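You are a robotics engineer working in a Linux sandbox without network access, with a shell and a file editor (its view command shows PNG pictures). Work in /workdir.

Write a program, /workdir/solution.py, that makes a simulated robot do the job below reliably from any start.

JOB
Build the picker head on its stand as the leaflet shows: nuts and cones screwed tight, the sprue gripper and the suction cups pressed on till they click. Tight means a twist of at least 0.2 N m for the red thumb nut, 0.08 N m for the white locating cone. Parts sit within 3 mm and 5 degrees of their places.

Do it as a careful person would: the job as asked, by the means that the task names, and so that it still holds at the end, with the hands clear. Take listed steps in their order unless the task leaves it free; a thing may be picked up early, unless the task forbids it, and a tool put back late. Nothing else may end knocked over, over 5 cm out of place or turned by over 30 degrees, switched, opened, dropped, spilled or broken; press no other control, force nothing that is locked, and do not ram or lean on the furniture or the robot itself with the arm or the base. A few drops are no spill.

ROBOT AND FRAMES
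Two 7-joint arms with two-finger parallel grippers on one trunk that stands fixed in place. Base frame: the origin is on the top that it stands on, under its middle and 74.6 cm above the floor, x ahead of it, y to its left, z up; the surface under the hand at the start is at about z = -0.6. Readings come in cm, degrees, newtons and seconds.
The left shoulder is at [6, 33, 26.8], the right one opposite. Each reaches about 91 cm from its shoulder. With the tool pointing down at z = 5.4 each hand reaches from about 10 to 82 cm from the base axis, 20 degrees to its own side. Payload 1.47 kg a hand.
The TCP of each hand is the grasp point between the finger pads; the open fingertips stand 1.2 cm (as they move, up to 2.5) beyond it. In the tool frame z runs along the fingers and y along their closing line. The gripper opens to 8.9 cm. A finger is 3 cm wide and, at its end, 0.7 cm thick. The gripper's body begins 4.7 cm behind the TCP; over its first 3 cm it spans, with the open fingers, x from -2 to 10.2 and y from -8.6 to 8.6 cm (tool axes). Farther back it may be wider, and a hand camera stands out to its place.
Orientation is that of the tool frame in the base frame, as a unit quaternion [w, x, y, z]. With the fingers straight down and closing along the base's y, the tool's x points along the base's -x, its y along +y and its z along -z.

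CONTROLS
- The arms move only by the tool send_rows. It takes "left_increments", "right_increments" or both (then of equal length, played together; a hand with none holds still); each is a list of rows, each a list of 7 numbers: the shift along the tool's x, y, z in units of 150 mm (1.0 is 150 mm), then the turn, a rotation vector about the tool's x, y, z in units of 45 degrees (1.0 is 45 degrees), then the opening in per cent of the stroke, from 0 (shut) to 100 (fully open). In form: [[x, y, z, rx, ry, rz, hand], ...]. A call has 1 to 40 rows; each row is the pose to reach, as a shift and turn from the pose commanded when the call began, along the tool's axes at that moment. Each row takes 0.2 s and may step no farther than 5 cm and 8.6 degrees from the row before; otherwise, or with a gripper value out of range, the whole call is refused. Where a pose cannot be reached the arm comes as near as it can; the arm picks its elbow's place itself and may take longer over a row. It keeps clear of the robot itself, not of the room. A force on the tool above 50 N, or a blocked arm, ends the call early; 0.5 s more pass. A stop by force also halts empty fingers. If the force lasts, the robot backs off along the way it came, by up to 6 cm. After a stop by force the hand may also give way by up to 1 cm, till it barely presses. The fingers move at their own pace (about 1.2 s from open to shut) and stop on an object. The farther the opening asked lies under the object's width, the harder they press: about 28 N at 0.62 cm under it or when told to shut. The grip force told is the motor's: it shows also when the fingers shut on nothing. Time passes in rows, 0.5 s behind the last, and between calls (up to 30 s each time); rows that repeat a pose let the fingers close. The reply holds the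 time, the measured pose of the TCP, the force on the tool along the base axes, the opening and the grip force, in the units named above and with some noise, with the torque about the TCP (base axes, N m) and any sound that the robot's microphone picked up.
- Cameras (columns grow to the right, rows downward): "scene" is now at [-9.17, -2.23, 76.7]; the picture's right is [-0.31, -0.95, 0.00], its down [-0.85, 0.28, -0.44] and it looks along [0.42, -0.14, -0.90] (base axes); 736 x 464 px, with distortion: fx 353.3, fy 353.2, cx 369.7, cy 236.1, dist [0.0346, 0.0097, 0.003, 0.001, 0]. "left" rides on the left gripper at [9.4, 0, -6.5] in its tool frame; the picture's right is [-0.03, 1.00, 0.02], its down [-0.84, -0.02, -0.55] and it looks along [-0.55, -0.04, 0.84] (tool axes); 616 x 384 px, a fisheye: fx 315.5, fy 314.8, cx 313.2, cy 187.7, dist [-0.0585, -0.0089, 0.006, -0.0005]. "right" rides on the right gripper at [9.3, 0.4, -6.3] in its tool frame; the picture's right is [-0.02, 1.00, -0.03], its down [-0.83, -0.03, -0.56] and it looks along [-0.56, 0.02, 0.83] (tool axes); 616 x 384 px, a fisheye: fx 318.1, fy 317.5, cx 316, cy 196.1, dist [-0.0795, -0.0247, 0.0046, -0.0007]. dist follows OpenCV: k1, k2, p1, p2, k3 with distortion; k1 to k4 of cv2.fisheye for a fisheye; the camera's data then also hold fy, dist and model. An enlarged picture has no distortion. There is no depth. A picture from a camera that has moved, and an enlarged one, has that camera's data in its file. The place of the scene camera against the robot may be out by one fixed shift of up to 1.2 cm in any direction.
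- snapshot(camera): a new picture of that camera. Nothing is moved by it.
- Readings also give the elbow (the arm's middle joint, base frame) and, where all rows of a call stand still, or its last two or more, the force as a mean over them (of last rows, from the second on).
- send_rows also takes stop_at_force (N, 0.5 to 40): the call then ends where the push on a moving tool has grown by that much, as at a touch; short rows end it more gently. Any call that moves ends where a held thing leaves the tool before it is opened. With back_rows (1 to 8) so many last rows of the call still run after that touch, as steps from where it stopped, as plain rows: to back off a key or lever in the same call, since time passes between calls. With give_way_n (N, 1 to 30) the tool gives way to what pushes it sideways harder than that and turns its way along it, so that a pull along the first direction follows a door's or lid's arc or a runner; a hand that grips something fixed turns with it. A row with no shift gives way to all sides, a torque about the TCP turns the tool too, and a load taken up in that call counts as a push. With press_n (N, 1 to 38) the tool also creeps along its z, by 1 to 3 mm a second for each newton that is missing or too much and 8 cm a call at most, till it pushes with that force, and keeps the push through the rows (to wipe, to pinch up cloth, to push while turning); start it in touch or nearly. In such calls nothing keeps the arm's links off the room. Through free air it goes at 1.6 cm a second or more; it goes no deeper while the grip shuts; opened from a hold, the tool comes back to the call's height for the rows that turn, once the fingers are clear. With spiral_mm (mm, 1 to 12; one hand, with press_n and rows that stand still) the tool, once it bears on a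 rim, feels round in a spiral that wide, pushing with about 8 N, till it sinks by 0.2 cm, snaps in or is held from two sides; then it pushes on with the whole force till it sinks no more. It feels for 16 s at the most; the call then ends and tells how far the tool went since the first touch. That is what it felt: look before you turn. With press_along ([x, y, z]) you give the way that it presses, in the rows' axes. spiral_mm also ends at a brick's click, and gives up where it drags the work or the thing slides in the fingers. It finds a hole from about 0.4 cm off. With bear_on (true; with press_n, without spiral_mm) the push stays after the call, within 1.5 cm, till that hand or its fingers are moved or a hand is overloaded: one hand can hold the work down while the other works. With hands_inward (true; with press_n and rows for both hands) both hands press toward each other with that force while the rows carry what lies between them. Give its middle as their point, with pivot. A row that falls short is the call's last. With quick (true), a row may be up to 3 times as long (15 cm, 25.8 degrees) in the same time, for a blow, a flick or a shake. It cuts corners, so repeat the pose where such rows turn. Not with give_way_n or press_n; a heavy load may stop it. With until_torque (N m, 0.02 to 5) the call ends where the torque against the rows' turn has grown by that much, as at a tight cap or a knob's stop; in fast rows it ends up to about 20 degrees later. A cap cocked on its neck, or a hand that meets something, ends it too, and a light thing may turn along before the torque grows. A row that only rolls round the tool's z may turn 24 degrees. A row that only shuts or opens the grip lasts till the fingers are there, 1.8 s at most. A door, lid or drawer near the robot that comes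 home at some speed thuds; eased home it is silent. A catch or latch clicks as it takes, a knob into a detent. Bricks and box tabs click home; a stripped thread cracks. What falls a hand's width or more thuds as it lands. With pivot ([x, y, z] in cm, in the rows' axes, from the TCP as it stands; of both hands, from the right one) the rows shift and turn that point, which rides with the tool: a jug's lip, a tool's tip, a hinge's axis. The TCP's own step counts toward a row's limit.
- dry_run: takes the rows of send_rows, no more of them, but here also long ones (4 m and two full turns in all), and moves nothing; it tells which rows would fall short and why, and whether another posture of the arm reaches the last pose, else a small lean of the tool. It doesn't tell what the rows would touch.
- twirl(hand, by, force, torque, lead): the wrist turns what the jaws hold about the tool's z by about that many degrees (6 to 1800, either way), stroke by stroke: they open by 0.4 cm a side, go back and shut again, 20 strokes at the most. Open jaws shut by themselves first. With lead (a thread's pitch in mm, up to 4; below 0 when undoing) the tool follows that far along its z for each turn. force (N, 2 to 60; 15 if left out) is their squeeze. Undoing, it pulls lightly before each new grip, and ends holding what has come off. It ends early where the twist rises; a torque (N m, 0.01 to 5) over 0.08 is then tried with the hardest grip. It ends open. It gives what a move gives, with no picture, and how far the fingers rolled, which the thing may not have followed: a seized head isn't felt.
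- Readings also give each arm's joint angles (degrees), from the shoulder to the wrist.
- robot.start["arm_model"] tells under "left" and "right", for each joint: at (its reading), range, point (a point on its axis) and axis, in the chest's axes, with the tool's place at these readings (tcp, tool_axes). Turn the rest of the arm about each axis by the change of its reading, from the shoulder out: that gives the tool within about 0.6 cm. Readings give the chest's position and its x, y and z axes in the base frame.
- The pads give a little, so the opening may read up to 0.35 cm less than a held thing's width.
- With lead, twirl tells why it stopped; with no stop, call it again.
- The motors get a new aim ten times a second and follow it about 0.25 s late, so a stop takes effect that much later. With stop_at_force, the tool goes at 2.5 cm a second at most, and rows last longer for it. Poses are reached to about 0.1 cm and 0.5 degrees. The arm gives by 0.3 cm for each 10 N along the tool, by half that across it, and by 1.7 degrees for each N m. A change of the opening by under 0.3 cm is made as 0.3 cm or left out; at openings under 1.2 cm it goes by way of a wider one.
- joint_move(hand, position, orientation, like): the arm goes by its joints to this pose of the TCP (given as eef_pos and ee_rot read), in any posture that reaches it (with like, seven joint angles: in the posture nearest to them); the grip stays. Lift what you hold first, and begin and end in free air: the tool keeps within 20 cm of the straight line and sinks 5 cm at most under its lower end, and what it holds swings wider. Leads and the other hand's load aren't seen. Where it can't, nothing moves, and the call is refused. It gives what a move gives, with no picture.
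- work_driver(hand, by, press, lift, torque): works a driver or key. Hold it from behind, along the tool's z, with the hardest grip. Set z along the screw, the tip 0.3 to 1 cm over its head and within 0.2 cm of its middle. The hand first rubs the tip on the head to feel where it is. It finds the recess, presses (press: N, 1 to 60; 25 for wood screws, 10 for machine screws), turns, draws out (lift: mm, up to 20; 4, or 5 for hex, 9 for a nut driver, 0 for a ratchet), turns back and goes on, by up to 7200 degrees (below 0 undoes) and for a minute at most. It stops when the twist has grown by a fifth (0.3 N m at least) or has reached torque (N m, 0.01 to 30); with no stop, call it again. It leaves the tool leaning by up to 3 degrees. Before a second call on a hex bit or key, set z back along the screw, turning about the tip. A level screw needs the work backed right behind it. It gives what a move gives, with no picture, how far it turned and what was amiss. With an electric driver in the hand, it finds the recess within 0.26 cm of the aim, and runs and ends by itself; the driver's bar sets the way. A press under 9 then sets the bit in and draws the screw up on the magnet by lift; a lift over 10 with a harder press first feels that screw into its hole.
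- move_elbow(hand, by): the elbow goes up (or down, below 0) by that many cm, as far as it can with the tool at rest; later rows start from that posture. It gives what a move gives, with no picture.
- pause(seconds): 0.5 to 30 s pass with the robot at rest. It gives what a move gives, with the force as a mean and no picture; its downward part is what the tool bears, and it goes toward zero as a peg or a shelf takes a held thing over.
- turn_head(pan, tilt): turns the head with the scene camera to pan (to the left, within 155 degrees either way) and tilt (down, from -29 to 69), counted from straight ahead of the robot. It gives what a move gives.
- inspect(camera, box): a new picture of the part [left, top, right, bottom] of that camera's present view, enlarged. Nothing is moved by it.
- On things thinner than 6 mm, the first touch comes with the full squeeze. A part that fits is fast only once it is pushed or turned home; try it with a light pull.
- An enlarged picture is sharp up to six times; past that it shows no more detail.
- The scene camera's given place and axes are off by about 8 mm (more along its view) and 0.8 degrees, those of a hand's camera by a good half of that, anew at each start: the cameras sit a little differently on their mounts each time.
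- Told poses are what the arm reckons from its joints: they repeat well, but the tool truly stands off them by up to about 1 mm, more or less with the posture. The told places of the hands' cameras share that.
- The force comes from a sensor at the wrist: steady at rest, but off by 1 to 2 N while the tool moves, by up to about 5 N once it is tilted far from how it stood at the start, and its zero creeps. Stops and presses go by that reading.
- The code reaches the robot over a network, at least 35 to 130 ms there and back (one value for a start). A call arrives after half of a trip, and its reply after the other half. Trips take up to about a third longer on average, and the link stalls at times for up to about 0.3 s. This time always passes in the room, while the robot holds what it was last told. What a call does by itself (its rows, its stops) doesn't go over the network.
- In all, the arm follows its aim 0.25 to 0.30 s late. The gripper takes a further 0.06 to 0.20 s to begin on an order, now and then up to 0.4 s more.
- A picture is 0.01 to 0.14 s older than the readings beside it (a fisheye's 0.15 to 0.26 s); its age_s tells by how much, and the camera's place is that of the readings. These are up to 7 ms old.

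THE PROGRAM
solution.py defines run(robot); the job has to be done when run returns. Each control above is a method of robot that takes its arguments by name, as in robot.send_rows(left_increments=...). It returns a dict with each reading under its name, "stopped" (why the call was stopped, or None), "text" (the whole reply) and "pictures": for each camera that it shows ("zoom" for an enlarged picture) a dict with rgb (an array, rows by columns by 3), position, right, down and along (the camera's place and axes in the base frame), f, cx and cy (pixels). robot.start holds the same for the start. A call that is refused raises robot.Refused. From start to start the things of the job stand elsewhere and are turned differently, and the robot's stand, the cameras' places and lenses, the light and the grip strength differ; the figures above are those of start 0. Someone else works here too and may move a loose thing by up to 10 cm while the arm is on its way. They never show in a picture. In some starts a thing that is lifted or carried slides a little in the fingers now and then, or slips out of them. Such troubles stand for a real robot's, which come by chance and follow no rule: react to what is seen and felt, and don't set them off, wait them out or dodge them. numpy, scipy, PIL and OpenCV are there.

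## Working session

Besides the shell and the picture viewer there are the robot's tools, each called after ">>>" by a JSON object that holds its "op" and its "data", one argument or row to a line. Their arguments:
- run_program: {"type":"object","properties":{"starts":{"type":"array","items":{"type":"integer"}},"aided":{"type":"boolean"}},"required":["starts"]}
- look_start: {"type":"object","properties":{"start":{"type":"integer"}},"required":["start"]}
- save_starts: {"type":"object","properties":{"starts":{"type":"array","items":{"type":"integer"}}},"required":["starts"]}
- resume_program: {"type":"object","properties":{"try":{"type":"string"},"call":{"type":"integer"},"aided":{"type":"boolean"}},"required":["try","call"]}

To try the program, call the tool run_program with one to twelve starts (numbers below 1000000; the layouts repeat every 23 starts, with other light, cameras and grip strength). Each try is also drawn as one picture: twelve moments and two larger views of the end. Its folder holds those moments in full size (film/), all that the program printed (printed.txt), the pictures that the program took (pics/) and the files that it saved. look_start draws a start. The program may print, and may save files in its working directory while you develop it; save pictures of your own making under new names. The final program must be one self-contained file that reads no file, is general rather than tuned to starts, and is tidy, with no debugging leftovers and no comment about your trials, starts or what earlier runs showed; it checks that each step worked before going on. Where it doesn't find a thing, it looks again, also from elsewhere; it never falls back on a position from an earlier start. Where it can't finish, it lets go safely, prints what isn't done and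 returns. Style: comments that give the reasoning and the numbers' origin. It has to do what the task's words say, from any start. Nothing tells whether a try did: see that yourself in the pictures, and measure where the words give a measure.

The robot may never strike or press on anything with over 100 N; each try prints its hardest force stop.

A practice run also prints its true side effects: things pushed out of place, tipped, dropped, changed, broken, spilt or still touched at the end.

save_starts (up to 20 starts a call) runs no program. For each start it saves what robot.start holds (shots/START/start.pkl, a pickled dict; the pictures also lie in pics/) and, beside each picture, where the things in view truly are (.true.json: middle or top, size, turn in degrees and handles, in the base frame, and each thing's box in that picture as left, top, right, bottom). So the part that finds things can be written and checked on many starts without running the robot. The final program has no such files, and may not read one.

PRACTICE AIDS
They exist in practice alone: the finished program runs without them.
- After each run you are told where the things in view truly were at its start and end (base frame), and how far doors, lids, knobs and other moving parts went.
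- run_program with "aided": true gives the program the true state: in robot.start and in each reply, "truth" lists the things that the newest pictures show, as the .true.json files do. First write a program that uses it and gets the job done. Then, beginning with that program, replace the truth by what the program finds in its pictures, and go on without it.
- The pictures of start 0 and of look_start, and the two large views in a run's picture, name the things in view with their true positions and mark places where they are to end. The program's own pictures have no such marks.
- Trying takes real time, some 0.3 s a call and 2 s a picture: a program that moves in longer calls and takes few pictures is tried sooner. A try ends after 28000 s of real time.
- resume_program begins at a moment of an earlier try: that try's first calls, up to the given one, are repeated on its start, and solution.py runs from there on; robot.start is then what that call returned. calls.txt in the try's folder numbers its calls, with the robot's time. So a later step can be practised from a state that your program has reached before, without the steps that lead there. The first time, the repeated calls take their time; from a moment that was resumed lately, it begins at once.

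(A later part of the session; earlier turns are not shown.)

```bash
cd /workdir && cat src/h_job.py
```

```text
# ----------------------------------------------------------------- the job

class Hands:
    """The robot's moves and looks, kept clear of the room."""

    def __init__(self, robot):
        self.link = Link(robot)
        self.arms = [Arm(self.link, name) for name in ("left", "right")]
        self.surveys = 0
        self.room = Room()
        self.planner = Planner(self.room, self.arms)

    def view(self, picture, camera):
        bodies, links = [], []
        for arm in self.arms:
            own = arm.camera is camera
            bodies += [Body(finger_shape(arm.width), arm.pose), *[Body(PALM, arm.pose)] * (not own)]
            links += arm.balls(arm.joints)[:2 if own else 4]
        return View(picture, camera, bodies, np.vstack(links))

    def look(self, arm, point=None, radius=None):
        """A picture lags by up to 0.26 s, so the arm rests first."""
        self.link("pause", seconds=0.5)
        return self.view(arm.picture(point, radius), arm.camera)

    def look_along_bench(self):
        """Before an arm moves, the head finds the bench, and with it the walls."""
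        for tilt in (60, 45, 69):
            head, views = Camera(), []
            for pan in (-55, 55, 0):
                self.link("turn_head", pan=pan, tilt=tilt)
                self.link("pause", seconds=0.5)
                picture = self.link("snapshot", camera="scene")["pictures"]["scene"]
                views.append(self.view(picture, head))
            head.learn_colours(views)
            if bench := find_bench(views):
                return bench
        raise Trouble("the bench is nowhere to be seen")

    def take_route(self, arm, joints, parking=None):
        """To a posture, after the other arm has gone to its `parking`, if that is given. Nothing
        moves unless both have a way. Tells whether they had."""
        other = self.planner.other(arm)
        route = self.planner.route(arm, joints, other.joints if parking is None else parking)
        if route is None or not (parking is None or self.take_route(other, parking)):
            return False
        for stop in route:
            arm.swing(stop)
        return True

    def travel(self, arm, pose, then=()):
        """To a pose; the other arm first makes room for it and for the poses that follow."""
        planner, other = self.planner, self.planner.other(arm)
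        postures = [arm.posture(p) for p in (pose, *then)]
        if any(joints is None for joints in postures):
            raise Trouble(f"the {arm.name} arm can't reach there", look_again=False)
        work = np.vstack([planner.whole_arm(arm, joints) for joints in postures])
        in_the_way = planner.whole_arm(other, other.joints)

        def park_and_go():
            return any(self.take_route(arm, postures[0], parking)
                       for parking in planner.parkings(other, work))

        def step_aside():
            """A hand close to the other arm's shoulder keeps that from turning."""
            return any(self.take_route(arm, joints) for joints in planner.parkings(arm, in_the_way))

        if ball_gap(in_the_way[COLUMN_BALLS:], work) > 6 and self.take_route(arm, postures[0]):
            return
        if not (park_and_go() or (step_aside() and park_and_go())):
            raise NoRoom(f"there is no clear way for the {arm.name} arm", look_again=False)

    def go_to_any(self, arm, poses):
        """To the first of these poses that leaves ample room, where the fingers open wide to be
        out of the picture. Tells whether there was one."""
        obstacles = self.room.obstacles()
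        for pose in poses:
            joints = arm.posture(pose)
            if joints is not None and min(
                    self.planner.gaps(arm, pose, joints, FULL_OPENING, obstacles)) > 0.9 * AMPLE:
                try:
                    self.travel(arm, pose)
                except Trouble:
                    return False
                if arm.opening < FULL_OPENING:
                    arm.set_opening(FULL_OPENING)
                return True
        return False

    def survey(self):
        """Pictures of the whole bench from 46 cm up, from other places in each round."""
        views, round_ = [], self.surveys
        self.surveys += 1
        for arm in sorted(self.arms, key=lambda arm: abs(arm.pose.p[1])):
            own, shift = [], (0, 17, -15)[round_ % 3]
            stations = [(70, 28), (30, 38), (-15, 33), (-70, 28)]
            if arm.joints[0] < 0:
                stations.reverse()
            for bearing, reach in stations:
                poses = []
                for nearer, yaw in itertools.product((0, 6, 12), np.roll([-90, 90], round_)):
                    # A pitch of 30 degrees points the camera straight down.
                    eye = arm.perch(arm.inward * (bearing + shift), reach - nearer, 46,
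                                    arm.inward * yaw)
                    poses.append(eye @ Pose(turn(Y, 30)) @ Pose(p=-arm.mount.p))
                if self.go_to_any(arm, poses):
                    own.append(self.look(arm))
            own = own or [self.look(arm)]
            if arm.camera.white is None:
                arm.camera.learn_colours(own)
            views += own
        return views

    def go_to_see(self, arm, point, yaw, height, pitch):
        """Aim the fingers at a point, from as near to the way asked as there is room for."""
        yaw += heading(point - arm.shoulder) + 180
        return self.go_to_any(arm, [
            Pose(pointing_down(yaw + spin, pitch), point) @ Pose(p=-(height + up) * Z)
            for up in (0, 6, 12) for spin in (0, 20, -20, 40, -40)])

    def look_around(self, point, radius):
        """Close pictures of a place from all sides, by the arm that has it in easier reach."""
        views = []
        for arm in sorted(self.arms, key=lambda arm: abs(level_distance(point, arm.shoulder) - 45)):
            for yaw in (-135, -45, 45, 135):
                if self.go_to_see(arm, point, yaw, 18, -8):
                    views.append(self.look(arm, point, radius))
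            if len(views) > 2:
                break
        return views

    def approach(self, reach):
        """To the beginning of a reach's straight way, if the robot agrees to the rest. The hand
        travels with the narrower of its two openings, which has room at both ends."""
        arm = reach.arm
        if reach.opening < arm.opening and not arm.load:
            arm.set_opening(reach.opening)
        self.travel(arm, reach.hover, [reach.pose])
        if reach.opening > arm.opening and not arm.load:
            arm.set_opening(reach.opening)
        if not arm.can_follow([reach.pose]):
            raise Trouble(f"the {arm.name} arm would come too near itself", look_again=False)

    def back_off(self, arm, back):
        arm.slide(arm.pose.shifted(0.3 * back), 0.7)
        arm.glide(arm.pose.shifted(0.7 * back))

    def rise(self, reach):
        self.back_off(reach.arm, (reach.hover.p[2] - reach.arm.pose.p[2]) * Z)


class Job(Hands):
    def __init__(self, robot):
        super().__init__(robot)
        self.map_is_stale = False

    # Getting to know the bench.

    def prepare(self):
        room, views = self.room, []

        def find_and_measure():
            views.extend(self.survey())
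            room.stand, room.leaflet = None, find_leaflet(views, room.bench, 0)
            room.stand = find_stand(views, room.bench, room.fixtures())
            if not room.stand:
                raise Trouble("the stand is nowhere to be seen")
            # Until the stand is measured, the parts count as clutter, and the bench as level
            # with the robot's feet.
            room.level = 0
            room.map_clutter(views)
            views.extend(self.calibrate())

        room.bench = self.look_along_bench()
        for arm in self.arms:
            arm.slide(arm.pose.shifted((TALLEST_THING + 10 - arm.pose.p[2]) * Z))
        if not self.persist(find_and_measure):
            raise Trouble("the stand could not be measured")
        room.map_fixtures(views)
        if any(map(room.lacking, KINDS)):
            self.update_map(views)

    def calibrate(self):
        """Measure the stand and both hand cameras together, from pictures all round it. Pictures
        leave open how far along the tool a camera sits; a touch on the plate settles that."""
        room, outlines, wide = self.room, [], []
        cameras = [arm.camera for arm in self.arms]
        for arm in sorted(self.arms, key=lambda arm: norm(arm.pose.p - room.stand.middle)):
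            stand = room.stand
            for yaw, height, pitch in ((-140, 24, 10), (-85, 9, 0), (-20, 27, 20), (20, 12, 0),
                                       (85, 26, 20), (140, 9, 0)):
                if self.go_to_see(arm, stand.pose.p, yaw, height, pitch):
                    view = self.look(arm, stand.middle, 10.5)
                    stand, outline = sight_stand(view, stand, [0] if outlines else [0, 90])
                    if outline:
                        outlines.append(outline)
                        room.stand = room.stand.at(Pose(stand.pose.R, room.stand.pose.p))
                    if height > 20:
                        wide.append(self.view(arm.picture(), arm.camera))
        if min(sum(o.view.camera is camera for o in outlines) for camera in cameras) < 3:
            raise Trouble("the stand can't be made out from near")
        room.stand = adjust_cameras(outlines, room.stand, cameras)
        room.stand = adjust_cameras(outlines, room.stand, cameras, self.feel_plate())
        room.level = room.stand.pose.p[2] - room.scale * PLATE_HEIGHT
        return wide

    def feel_plate(self):
        """The plate's height, felt with the fingertips on both sides of the socket."""
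        opening, obstacles = 3.6, self.room.obstacles([self.room.stand])
        over = self.room.stand.pose.p + (fingertip(opening) + 1.2) * Z
        poses = [Pose(pointing_down(heading(self.room.stand.pose.R[:, 1]) + yaw), over)
                 for yaw in range(0, 360, 30)]
        options = [(Reach(arm, pose, HOVER * Z, opening, norm(arm.pose.p - over) / 30),)
                   for arm in self.arms for pose in poses]
        best = self.planner.cheapest(options, lambda reach: self.planner.price(reach, obstacles))
        if not best:
            raise Trouble("the stand is out of reach")
        reach, arm = best[0], best[0].arm
        self.approach(reach)
        arm.slide(reach.pose, 0.5, stop_at_force=TOUCH)
        reply = arm.slide(reach.pose.shifted(-2.4 * Z), 0.15, stop_at_force=LIGHT_TOUCH)
        top = arm.pose.p[2] - fingertip(arm.width)
        self.back_off(arm, reach.back + Z)
        return top if reply["stopped"] else None

    def update_map(self, views=()):
        """Find the loose parts; while some are lacking, look again from other places."""
        room, views = self.room, list(views)
        for round_ in range(3):
            if round_ or not views:
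                views += self.survey()
            unsure = room.map_parts(views)
            if any(map(room.lacking, KINDS)):
                self.seek_near(room.stand.pose.p, 13)
                for part in unsure:
                    if room.lacking(part.kind):
                        self.seek_near(part.middle, part.radius + 6)
            if not any(map(room.lacking, KINDS)):
                break
        room.clutter.leave_out(room.loose)
        self.map_is_stale = False

    def seek_near(self, point, radius):
        """Look closely for lacking parts, in any attitude and on top of anything."""
        room, views = self.room, self.look_around(point, radius)
        low, high = ([*(point[:2] + side * radius), room.level + 6 + 6 * side] for side in SIDES)
        for kind in filter(room.lacking, KINDS) if len(views) > 1 else ():
            for place in Haze(views, kind, room.bodies()).peaks(low, high)[:4]:
                if room.lacking(kind) and all(other.distance(place) > 0.3 for other in room.loose):
                    part = Haze(views, kind, room.bodies()).part_at(place, room.scale)
                    if part and part.bottom > room.level - 1:
                        room.loose.append(part.resting_on(max(part.bottom, room.level)))

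    # Taking parts and setting them down.

    def locate(self, arm, part):
        """A close look at a loose part, which may also lie otherwise than the map has it."""
        room = self.room
        view = self.look(arm, part.middle, max(part.radius + 2, 5.5))
        others, span = room.bodies([part]), part.radius + 2.5
        chart = Chart([view], part.middle - span, part.middle + span, 0.15, others)
        by_colour = pick_out(chart, part.kind, room.scale, part.bottom, others)[1]
        fits = [fit for guess in (part, by_colour) if guess
                for fit in fit_resting([view], guess, 1.0, others)]
        # One picture overrules the map on which way a part points only if it does so clearly.
        seen, share = max(fits, key=lambda fit: fit[1] + 0.05 * (fit[0].pose.axis @ part.pose.axis))
        if share < 0.4:
            room.doubted.append(part.middle)
            raise Trouble(f"the {part.kind.name} is not where it was")
        room.loose[room.loose.index(part)] = seen
        return seen

    def pick(self, part, reach, grip):
        arm, room, name = reach.arm, self.room, part.kind.name
        with self.planner.trying(reach):
            self.approach(reach)
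            seen = self.locate(arm, part)
            exact, width = replace(reach, pose=grip.pose(seen)), grip.closing(seen)[1]
            change = norm(exact.pose.p - reach.pose.p) + 2 * norm(exact.pose.R - reach.pose.R)
            # A change within the fingers' margin needs no new check of the room round them.
            has_room = change <= 0.12 or self.planner.price(exact, room.obstacles([seen])) < np.inf
            if (change > 2 or angle_between(seen.pose.axis, part.pose.axis) > 25
                    or width != grip.closing(part)[1] or not has_room):
                raise Trouble(f"the {name} needs another grip", look_again=False)
            arm.glide(exact.hover)
            if arm.slide(exact.pose, 0.5, stop_at_force=TOUCH)["stopped"]:
                if norm(arm.pose.p - exact.pose.p) > 0.3:
                    self.back_off(arm, exact.hover.p - arm.pose.p)
                    raise Trouble(f"the fingers met something on the way to the {name}")
                arm.slide(arm.pose.shifted(0.12 * Z))
            arm.set_opening(width - SQUEEZE)
            for _ in range(4):
                if not arm.stay(2)["stopped"]:
                    break
            if not arm.is_gripping() or arm.width > width + 0.4:
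                arm.set_opening(reach.opening)
                self.back_off(arm, reach.back)
                raise Trouble(f"the fingers did not get the {name}")
        arm.load = squared(seen.moved(arm.pose.inverse()))
        room.loose.remove(seen)
        self.back_off(arm, reach.back)
< truncated lines 302-314 >
... arm.load.at(tool.inverse() @ fit_held(view, part, tool.R).pose)

    def put_down(self, arm):
        """Set the held part on a roomy spot, upright if the grip allows it."""
        room, name = self.room, arm.load.kind.name
        width = arm.opening + SQUEEZE
        reach = self.planner.putting(arm, arm.load, width, arm.pose.p)
        if not reach:
            raise NoRoom(f"there is no place for the {name}", look_again=False)
        spot = reach.pose(arm.load.middle)
        with self.planner.trying(reach):
            self.approach(reach)
            planned, before = np.degrees(np.arcsin(reach.pose.R[2, 0])), arm.load
            self.measure_load(arm)
            change = levelling(arm.load, planned)[1] - levelling(before, planned)[1]
            if abs(change) > 10:
                raise Trouble(f"the {name} has swung in the fingers", look_again=False)
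            R, fall = reach.pose.R @ turn(Y, change), fall_of(arm.load, width, planned + change)
            part = arm.load.moved(Pose(R))
            pose = Pose(R, [*(spot - part.middle)[:2], room.level + fall - part.bottom])
            arm.glide(pose.shifted(reach.back))
            if not arm.slide(pose.shifted(0.8 * Z), 0.5, stop_at_force=TOUCH)["stopped"]:
                arm.slide(pose.shifted(-0.4 * Z * (not fall)), 0.12, stop_at_force=LIGHT_TOUCH)
            arm.check_grip()
            if arm.pose.p[2] > pose.p[2] + 1.2:
                self.back_off(arm, reach.back)
                raise Trouble(f"something lies where the {name} was to go")
        part, arm.load = arm.load.moved(arm.pose), None
        room.loose.append(part.settled(room.level))
        arm.set_opening(reach.opening)
        self.back_off(arm, reach.back)

    def move_aside(self, part):
        """Take a part to a roomy spot and, if it lies, stand it up. Tells whether it could."""
        plan = self.planner.moving(part)
        if plan:
            self.pick(part, *plan)
            self.put_down(plan[0].arm)
        return bool(plan)

    def nudge(self, part):
        """Push a part that no grip fits with the shut fingertips. Tells whether there was a way."""
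        plan = self.planner.nudging(part)
        if plan:
            (reach, push), arm = plan, plan[0].arm
            self.planner.shunned.append(reach)
            self.approach(reach)
            if not arm.slide(reach.pose, 0.5, stop_at_force=TOUCH)["stopped"]:
                arm.slide(reach.pose.shifted(push), 0.3, stop_at_force=6)
                arm.slide(arm.pose.shifted(-0.3 * unit(push)))
            self.back_off(arm, reach.back)
        return bool(plan)

    def make_ready(self, wanted):
        """Move one of these parts to a roomy spot, or else a part that hems them in. A push comes
        last, when even the narrowest margins leave no grip."""
        in_the_way = [part for part in self.room.loose if part not in wanted and any(
            other.distance(part.skin(1.0), 9).min() < 5 for other in wanted)]
        if not any(self.move_aside(part) for part in wanted + in_the_way):
            if self.room.caution > LEAST_CAUTION or not any(map(self.nudge, wanted)):
                self.room.doubted += [part.middle for part in wanted]
            raise NoRoom("no part that is needed can be taken")

    def clear_the_stand(self):
        shut_in = list(filter(self.planner.will_be_shut_in, self.room.loose))
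        while shut_in:
            self.make_ready(shut_in)
            shut_in = [part for part in shut_in if part in self.room.loose]

    # Mounting.

    def reach_to(self, seat, arms):
        reach = self.planner.mounting(arms, seat)
        if not reach:
            raise NoRoom(f"the {seat.kind.name}'s seat is out of reach")
        return reach

    def go_over(self, seat, arms):
        """Bring the best of these hands over a seat; gives its reach."""
        reach = self.reach_to(seat, arms)
        with self.planner.trying(reach):
            self.approach(reach)
        return reach

    def seat_as_seen(self, view, seat, others=()):
        """A seat by the stand in this very picture, which cancels the arm's error of pose."""
        stand, built = self.room.stand, self.room.built
        if seat.kind is not RAIL:
            stand, built = replace(stand, shape=STAND_WITH_RAILS), built[len(RAIL.seats):]
        others, spread = [*built, *others], [0.12, 0.12, 0.08, 0.05, 0.05, 0.2]
        guesses = stand, search_body([view], [stand], 0.6, 0.1, others)
        seen, share = max((fit_body([view], guess, spread, others) for guess in guesses),
                          key=lambda fit: fit[1])
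        return seat.moved(seen.pose @ stand.pose.inverse()) if share > 0.45 else seat

    def insert(self, arm, seat):
        """Bring the held part onto its seat, as far as it goes without force, and let go."""
        room, kind = self.room, seat.kind
        reach, entry = self.go_over(seat, [arm]), room.scale * kind.entry
        arm.glide(reach.pose.shifted((entry + 2.5) * Z), 1.5)
        self.measure_load(arm)
        if angle_between(arm.load.pose.axis, -Z) > 10:
            raise Trouble(f"the {kind.name} has swung in the fingers", look_again=False)
        held = arm.load.moved(arm.pose)
        view = self.view(arm.picture(room.stand.middle, 10), arm.camera)
        target = self.seat_as_seen(view, seat, [held])
        R = turn_onto(held.pose.axis, Z)
        if not kind.is_round:    # it fits both ways round, so the nearer is taken
            skew = heading(target.pose.R[:, 0]) - heading(R @ held.pose.R[:, 0])
            R = turn(Z, wrap(2 * skew) / 2) @ R
        home = arm.pose.turned(R, held.pose.p).shifted(target.pose.p - held.pose.p)
        for _ in range(2):       # the second move takes up what the first fell short
            arm.slide(home.shifted((entry + 0.4) * Z), 0.5, stop_at_force=TOUCH)
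        with self.planner.trying(reach):
            for spiral in (0, 2, 4):
                if spiral:
                    arm.stay(2, press_n=6, spiral_mm=spiral)
                else:
                    arm.slide(home.shifted(-0.1 * Z), 0.2, stop_at_force=TOUCH)
                arm.check_grip()
                if arm.pose.p[2] - home.p[2] < room.scale * SLIDES_TO[kind]:
                    break
            else:
                self.rise(reach)
                raise Trouble(f"the {kind.name} does not go onto its seat", look_again=False)
        arm.load = None
        arm.set_opening(reach.opening)
        self.rise(reach)

    def screw_tight(self, reach, part, is_cocked):
        """Twirl a nut or a cone that stands on its thread; one that has gone tight too high is
        first backed off. Tells whether the twist was reached."""
        arm, (torque, lead) = reach.arm, TIGHT[part.kind]
        if not self.planner.can_twirl(reach):
            raise NoRoom(f"there is no room to turn the {part.kind.name}")
        arm.set_opening(reach.opening)
        pose = Grip(heading(reach.pose.R[:, 1]) - 90).pose(part).shifted(0.1 * Z)
        for _ in range(2):
            arm.check_arrival(arm.slide(pose, 0.5, stop_at_force=5), pose)
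        if is_cocked:
            self.link("twirl", hand=arm.name, by=-360, force=30, lead=-lead)
        for _ in range(6):       # a call ends after a minute; the nut takes five turns
            stopped = self.link("twirl", hand=arm.name, by=1800, force=15, torque=torque,
                                lead=lead)["stopped"] or ""
            if stopped:
                break
        arm.set_opening(reach.opening)
        self.rise(reach)
        # Where the pads slip first, 0.8 of the twist asked is still well over the job's.
        if slipped_at := re.search(r"about ([\d.]+) N m", stopped):
            return float(slipped_at[1]) > 0.8 * torque
        return "rose to the torque" in stopped

    def press_home(self, reach, part):
        """Press on a part's top with the shut fingers. A catch takes up to 35 N, and in a grip
        the part would slide from about 22 N on. Tells whether it clicked or bore the full force."""
        arm = reach.arm
        arm.set_opening(0)
        pose = Pose(reach.pose.R, part.point(2 * part.shape.half[2] * Z) + fingertip(0) * Z)
        if not arm.slide(pose.shifted(0.7 * Z), 0.5, stop_at_force=TOUCH)["stopped"]:
            arm.slide(pose.shifted(-0.4 * Z), 0.2, stop_at_force=TOUCH)
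        is_on_top = arm.pose.p[2] < pose.p[2] + 0.6
        is_home = is_on_top and arm.bear_down(41)
        self.rise(reach)
        return is_home

    def inspect_seat(self, arm, seat):
        """The part as it stands on a seat and its height over it; None twice if there is none."""
        room = self.room
        arm.set_opening(6)
        view = self.look(arm, (room.stand.middle + seat.middle) / 2, 10)
        seat = self.seat_as_seen(view, seat, [seat])
        if seat.kind is not RAIL:
            view = self.view(arm.picture(seat.middle + Z, seat.radius + 1.5), arm.camera)
        others = room.fixtures()
        guesses = [seat.shifted(up * Z) for up in spaced(0, room.scale * seat.kind.entry, 0.1)]
        # In one picture, higher looks much like farther; so it is sought off its axis only last.
        for aside, tilt in ((0.04, 0.7), (0.3, 4)):
            part = search_body([view], guesses, aside, 0.04, others)
            part, share = fit_body([view], part, [0.1, 0.1, 0.3, tilt, tilt, tilt], others,
                                   reach=0.04 + aside)
            if share > 0.4:
                return part, part.pose.p[2] - seat.pose.p[2]
        return None, None

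    def recover(self, trouble):
        """Note what a mishap may have changed, and lift a hand that is left close to something."""
        print(f"Trying again: {trouble}.")
        self.map_is_stale |= trouble.look_again
        if isinstance(trouble, NoRoom):
            self.room.caution = max(round(self.room.caution - 0.3, 1), LEAST_CAUTION)
        for arm in self.arms:
            hand = np.vstack(self.planner.hand(arm.pose, arm.opening))
            height = self.room.floor_gap(hand)
            if height < 3 or (height < 12 and self.room.gap(hand, self.room.obstacles()) < 0.5):
                arm.slide(arm.pose.shifted(5 * Z), 0.5, stop_at_force=10)

    def fetch(self, seat):
        """Take up a part for a seat, if need be after setting it upright or into the open.
        Whatever has fallen onto the work comes first."""
        room = self.room
        if self.map_is_stale:
            self.update_map()
        for _ in range(5):
            wanted = list(filter(room.lies_on_the_work, room.loose))
            if not wanted:
                if not room.built:
                    self.clear_the_stand()
                self.reach_to(seat, self.arms)
                wanted = [part for part in room.loose if part.kind is seat.kind]
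            if plan := self.planner.direct(seat, wanted):
                self.pick(*plan)
                return plan[1].arm
            self.make_ready(wanted)
        raise Trouble(f"no {seat.kind.name} could be made ready")

    def empty_the_hands(self):
        for arm in self.arms:
            if arm.load:
                self.put_down(arm)

    def fill(self, seat):
        """Put a part on a seat and fasten it. Each round does the one thing that is next by what
        has been seen, so that the work goes on from wherever a mishap has left it."""
        room, kind, clicks = self.room, seat.kind, self.link.clicks
        may_be_there = False
        borne = 0                # how often the part there has borne the whole twist or push
        for _ in range(30):
            try:
                self.empty_the_hands()
                if not may_be_there:
                    arm = self.fetch(seat)
                    may_be_there, borne, clicks = True, 0, self.link.clicks
                    self.insert(arm, seat)
                reach = self.go_over(seat, self.arms)
                part, height = self.inspect_seat(reach.arm, seat)
                if kind in CLICKING:
                    is_fast = self.link.clicks > clicks or borne > 1
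                else:
                    is_fast = borne > 0 or kind not in TIGHT
                if not part:
                    may_be_there = False
                    self.map_is_stale |= room.lacking(kind) > 0
                # The job allows 3 mm. What stops a little higher again and again was misjudged.
                elif is_fast and height < 0.28 + 0.1 * max(borne - 1, 0):
                    return
                elif height > room.scale * SLIDES_TO[kind] + 0.25 or kind in (RAIL, STEM):
                    room.loose.append(part)          # it has caught, and is taken up anew
                    may_be_there = False
                elif kind in TIGHT:
                    borne += self.screw_tight(reach, part, is_cocked=borne > 0)
                else:
                    borne += self.press_home(reach, part)
            except Trouble as trouble:
                self.recover(trouble)
                may_be_there |= not any(part.kind is kind for part in room.loose)
        raise Trouble(f"no {kind.name} could be mounted")

    def build(self):
        self.prepare()
        for kind in KINDS:
            for _ in kind.seats:
                seat = self.room.next_seat(kind)
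                self.fill(seat)
                self.room.built.append(seat)
                self.room.caution = 1.0

    def withdraw(self):
        """Set down what is still held, and take the hands well away from the work."""
        self.persist(self.empty_the_hands)
        for arm in self.arms:
            if arm.load:         # there is no way to a good spot: straight down, till it bears
                above = arm.pose
                arm.slide(above.shifted(-above.p[2] * Z), 0.5, stop_at_force=LIGHT_TOUCH)
                arm.load = None
                arm.set_opening(arm.width + 1.4)
                arm.slide(above)
        head = balls([self.room.stand.middle], 12)
        for arm in self.arms * 2:        # twice, as one arm may have to wait for the other
            for parking in self.planner.parkings(arm, head):
                if self.take_route(arm, parking):
                    break

    def persist(self, step):
        """Do a step, with two more tries after a mishap. Tells whether it went through."""
        for _ in range(3):
            try:
                step()
                return True
            except Trouble as trouble:
                self.recover(trouble)
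        return False


def run(robot):
    job = Job(robot)
    try:
        job.build()
        print("The picker head is built.")
    except Exception as trouble:         # whatever the cause, the hands must still let go
        names = [kind.name for kind in KINDS for _ in kind.seats][len(job.room.built):]
        print(f"Giving up: {trouble}. Not mounted: {', '.join(names)}.")
    if job.room.stand:                   # without it, the hands have not gone down at all
        job.persist(job.withdraw)
```

```bash
cd /workdir && sed -n 1925,2025p runs/024_start54/log.txt | cut -c1-240; cat lg.py
```

```text
 . 1098 2365.4 rows L 11 {'stop_at_force': 4} [29.12 -13.54 13.74] F [-0.3, -0.6, 0.9] w 0.0 14.9
 . 1099 2367.2 rows L 6 {'stop_at_force': 4} [29.19 -13.54 12.94] F [-0.9, -0.5, 1.6] w 0.0 15.4 STOP: stopped in row 6 (left hand): the force on the tool changed by as much as was asked
 . 1100 2368.0 rows L 1 [29.19 -13.56 12.94] F [-0.8, -0.5, 3.4] w 0.0 16.1
 . 1101 2368.9 rows L 1 [29.21 -13.57 12.93] F [-1.4, -0.6, 6.1] w 0.0 17.1
 . 1102 2369.7 rows L 1 [29.23 -13.60 12.94] F [-1.5, -0.6, 7.8] w 0.0 22.4
 . 1103 2370.6 rows L 1 [29.22 -13.58 12.93] F [-1.3, 0.0, 10.4] w 0.0 22.0
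 . 1104 2371.5 rows L 1 [29.20 -13.60 12.93] F [-1.6, 0.2, 11.8] w 0.0 22.0
 . 1105 2372.3 rows L 1 [29.22 -13.60 12.92] F [-1.7, 0.0, 14.6] w 0.0 22.0
 . 1106 2373.2 rows L 1 [29.20 -13.57 12.92] F [-1.2, -0.9, 15.2] w 0.0 21.9
 . 1107 2374.0 rows L 1 [29.22 -13.59 12.91] F [-1.2, 0.0, 18.5] w 0.0 21.5
 . 1108 2374.8 rows L 1 [29.23 -13.62 12.91] F [-1.4, 0.5, 20.6] w 0.0 22.6
 . 1109 2375.7 rows L 1 [29.22 -13.56 12.82] F [-1.9, 0.4, 20.8] w 0.0 21.5 ['heard: snap']
 . 1110 2376.9 rows L 3 [29.20 -13.54 12.88] F [-0.8, -0.2, 1.1] w 0.0 15.4
 . 1111 2378.2 rows L 3 [29.18 -13.52 14.70] F [-1.4, -0.7, 0.7] w 0.0 15.3
 . 1112 2379.5 rows L 3 [29.21 -13.53 18.81] F [-0.9, -0.7, 0.7] w 0.0 15.1
< press_home  = True
> approach L[29.31 -13.63 10.85]y60p0o3.7c0.5
 < route L = ()
 . 1113 2380.9 rows L 1 [29.20 -13.53 18.79] F [-0.8, -0.6, 0.5] w 3.7 0.1
 . 1114 dry_run L 3
> inspect_seat L cup@[29.31 -13.63 9.09]/0
 . 1115 2382.5 rows L 1 [29.20 -13.53 18.79] F [-0.8, -0.7, 0.7] w 6.01 0.0
 . 1117 inspect L {'box': [183, 0, 485, 302]}
 ~ <genexpr> body@[23.67 -20.88 4.27]y85.3k1.042 moved [-0.02 0.03 -0.01] [-0.00 0.00 -0.02] share 0.91
 ~ <genexpr> body@[23.67 -20.88 4.27]y85.3k1.042 moved [-0.02 0.03 -0.01] [-0.00 0.00 -0.02] share 0.91
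 . 1118 inspect L {'box': [251, 107, 383, 239]}
 ~ inspect_seat cup@[29.23 -13.55 9.21]/0 moved [-0.02 0.01 0.04] [0.12 0.00 -0.00] share 0.90
< inspect_seat  = (cup@[29.23 -13.55 9.21]/0 0.13)
=== FILL 14 cup@[19.33 -12.82 9.09]/0 call 1118
< direct cup@[19.33 -12.82 9.09]/0 (cup@[18.28 -37.69 0.95]/85) = None
> make_ready (cup@[18.28 -37.69 0.95]/85)
 > move_aside cup@[18.28 -37.69 0.95]/85
  < moving cup@[18.28 -37.69 0.95]/85 = (L[18.97 -37.22 2.75]y34p15o3.1c3.4 G(34,15,0.36))
  > pick cup@[18.28 -37.69 0.95]/85 L[18.97 -37.22 2.75]y34p15o3.1c3.4 G(34,15,0.36)
   > approach L[18.97 -37.22 2.75]y34p15o3.1c3.4
    . 1119 2390.1 cpu5 rows L 1 [29.20 -13.53 18.78] F [-1.0, -0.5, 0.6] w 3.07 0.1
    < route L = ([75 55 0 58 16 63 -77])
    < route R = ([30 -14 0 103 0 91 -0])
    . 1120 2392.4 joint_move R [36.78 -58.48 39.88] F [0.0, -1.2, -0.4] w 4.09 0.0 [-41 -14 1 103 0 90 0]
    . 1121 2394.8 joint_move R [45.81 -36.54 39.94] F [-0.5, -1.1, 0.4] w 4.09 0.1 [-6 -14 0 103 0 91 -0]
    . 1122 2396.5 joint_move R [40.57 -13.01 39.99] F [-0.8, -1.1, -0.1] w 4.09 0.0 [28 -14 1 103 0 91 -0]
    . 1123 2398.6 joint_move L [25.99 -26.85 15.64] F [-1.8, -0.6, 0.3] w 3.07 0.0 [66 33 4 84 6 61 -65]
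    . 1124 2400.1 joint_move L [18.91 -37.22 9.73] F [-1.6, -0.1, 0.4] w 3.07 0.1 [74 55 3 58 13 63 -76]
    . 1125 dry_run L 3
   > locate L cup@[18.28 -37.69 0.95]/85
    . 1127 inspect L {'box': [227, 104, 407, 284]}
    ~ fit_resting cup@[17.96 -38.07 0.96]/0 moved [0.03 0.02 0.00] [0.00 -0.00 -0.00] share 0.28
    ~ fit_resting cup@[18.46 -37.69 0.95]/85 moved [0.04 0.02 0.00] [0.00 0.00 0.05] share 0.58
    ~ fit_resting cup@[18.48 -37.76 0.95]/85 moved [0.06 0.05 0.00] [-0.00 -0.00 -0.48] share 0.25
    ~ fit_resting cup@[18.31 -38.13 0.96]/180 moved [-0.02 -0.04 -0.00] [0.00 0.00 0.00] share 0.29
    ~ fit_resting cup@[18.46 -37.69 0.95]/85 moved [-0.02 0.01 0.00] [0.00 0.00 1.64] share 0.57
    ~ fit_resting cup@[18.49 -37.77 0.95]/85 moved [0.01 0.02 -0.00] [-0.00 -0.00 0.15] share 0.27
    ~ fit_resting cup@[18.46 -37.69 0.95]/85 moved [-0.00 -0.00 0.00] [0.00 0.00 -0.00] share 0.58
    ~ fit_resting cup@[18.49 -37.75 0.95]/85 moved [0.02 0.04 -0.00] [-0.00 -0.00 -0.40] share 0.26
   < locate  = cup@[18.46 -37.69 0.95]/85
   . 1128 2404.3 rows L 1 [19.17 -37.27 9.73] F [-2.4, -0.5, 0.8] w 3.07 0.1
   . 1129 2407.8 rows L 14 {'stop_at_force': 4} [19.10 -37.12 2.80] F [-2.2, -0.4, 0.4] w 3.07 0.1
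   . 1130 2409.6 rows L 1 [19.12 -37.14 2.83] F [-2.5, 0.2, 2.9] w 1.91 12.8
   . 1131 2410.6 rows L 2 [19.12 -37.14 2.83] F [-2.6, -0.3, 3.1] w 1.91 13.1
   . 1132 2411.9 rows L 3 [19.11 -37.17 4.86] F [-2.1, -0.3, 0.4] w 1.91 12.9
   . 1133 2413.1 rows L 3 [19.10 -37.08 9.74] F [-2.1, -0.6, 0.4] w 1.91 13.2
  > put_down L
   > approach L[25.19 0.12 3.07]y0p0o3.9c0.0
    < route L = ([75 52 0 55 15 68 -74] [68 -9 4 150 2 38 40] [60 -5 0 146 0 39 -120])
    . 1134 2415.1 joint_move L [19.14 -37.13 14.82] F [-2.3, -0.7, 0.6] w 1.91 13.1 [73 52 4 55 11 68 -72]
    . 1135 2416.7 joint_move L [19.68 -28.43 15.54] F [-1.9, -0.8, 0.6] w 1.91 13.1 [70 32 6 87 7 58 -34]
    . 1136 2418.3 joint_move L [18.86 -16.03 14.05] F [-1.3, -0.7, 0.6] w 1.91 13.1 [74 12 -0 118 6 48 2]
    . 1137 2420.0 joint_move L [16.87 -1.14 9.89] F [-0.9, -0.6, 0.7] w 1.91 13.3 [72 -9 -0 150 1 38 41]
    . 1138 2424.0 joint_move L [25.23 0.11 10.08] F [-1.0, -0.4, 0.7] w 1.91 13.3 [62 -5 -2 146 0 39 -120]
    . 1139 dry_run L 3
   > measure_load L
    . 1141 inspect L {'box': [220, 159, 403, 343]}
    ~ fit_held cup@[25.08 -0.10 8.06]/90 moved [0.00 0.00 0.00] [-0.00 0.00 -0.00] share 0.00
    ~ fit_held cup@[25.78 0.11 8.96]/90 moved [0.00 0.00 0.00] [0.00 -0.00 0.00] share 0.00
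    ~ fit_held cup@[25.78 0.11 8.96]/90 moved [0.00 0.00 0.00] [0.00 -0.00 0.00] share 0.00
    ~ fit_held cup@[25.78 0.11 8.96]/90 moved [0.00 0.00 0.00] [0.00 -0.00 0.00] share 0.00
   . 1142 2426.2 rows L 1 [25.02 0.29 9.44] F [-0.9, -0.5, 0.6] w 1.91 13.4
   . 1143 2429.4 rows L 13 {'stop_at_force': 4} [24.98 0.43 3.15] F [-1.0, -0.3, 0.6] w 1.91 13.4
   . 1144 2430.8 rows L 7 {'stop_at_force': 3} [25.00 0.30 3.01] F [-1.0, -0.2, 1.2] w 1.91 12.2 STOP: stopped in row 4 (left hand): the force on the tool changed by as much as was asked
   . 1145 2432.1 rows L 1 [25.01 0.40 3.01] F [-0.7, -0.3, 0.8] w 3.89 0.0
   . 1146 2433.3 rows L 3 [25.00 0.39 5.17] F [-0.5, -0.6, 0.7] w 3.89 0.1
   . 1147 2434.6 rows L 3 [24.96 0.35 10.07] F [-1.0, -1.0, 0.9] w 3.89 0.0
 < move_aside  = True
< direct cup@[19.33 -12.82 9.09]/0 (cup@[24.87 0.10 0.96]/180) = None
> make_ready (cup@[24.87 0.10 0.96]/180)
 > move_aside cup@[24.87 0.10 0.96]/180
  < moving cup@[24.87 0.10 0.96]/180 = None
 < move_aside  = False
! make_ready TROUBLE no part that is needed can be taken
> recover no part that is needed can be taken
> update_map 
 > survey 
  > go_to_any L
   < route L = ([87 -29 0 124 -26 101 120])
   . 1148 2449.9 cpu12 joint_move L [20.44 1.10 22.32] F [0.5, -0.8, 0.9] w 3.89 0.0 [71 -17 2 134 -12 70 -0]
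   . 1149 2453.1 joint_move L [18.50 7.74 36.77] F [1.9, -1.2, 1.0] w 3.89 0.1 [82 -29 4 124 -24 100 118]
   . 1150 2454.7 rows L 1 [18.47 7.73 36.71] F [2.0, -0.7, 1.2] w 8.88 0.0
  < go_to_any  = True
  . 1152 snapshot L
  > go_to_any L
   < route L = ([39 -12 0 110 -27 95 115])
"""lg.py RUN            -> troubles with context
   lg.py RUN a b [all]  -> calls a..b"""
import sys,glob,re
for run in sorted(glob.glob(f'/workdir/runs/{sys.argv[1]}'+('' if '_' in sys.argv[1] else '*'))):
    L=open(run+'/log.txt').read().split('\n')
    def short(l):
        l=re.sub(r'stopped in row \d+ \(\w+ hand\): ','',l).replace('the force on the tool changed by as much as was asked','touch').replace("{'stop_at_force': ","{s")
        return re.sub(r'^ +',lambda m:' '*(len(m.group())//2),l).replace(', ',' ').replace("'",'')[:230]
    if len(sys.argv)==2:
        print('##',run[14:]); n=0
        for l in L:
            m=re.match(r' *\. (\d+)',l); n=int(m.group(1)) if m else n
            if 'TROUBLE' in l or 'REFUSED' in l or 'thud' in l or ('STOP' in l and not any(w in l for w in('as much as was asked','rose to the torque','sank and bears'))): print(n,short(l).strip())
        print('fills',[int(l.split()[-1]) for l in L if l.startswith('=== FILL')],'spirals',sum('spiral_mm' in l for l in L),'end',n)
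    else:
        n=0
        for l in L:
            m=re.match(r' *\. (\d+)',l); n=int(m.group(1)) if m else n
            if int(sys.argv[2])<=n<=int(sys.argv[3]) and (len(sys.argv)>4 or not re.search(r'joint_move(?!.*STOP)|snapshot|inspect [LR]|dry_run . \d+$|go_to_any|< route . = \(',l)): print(short(l))
```

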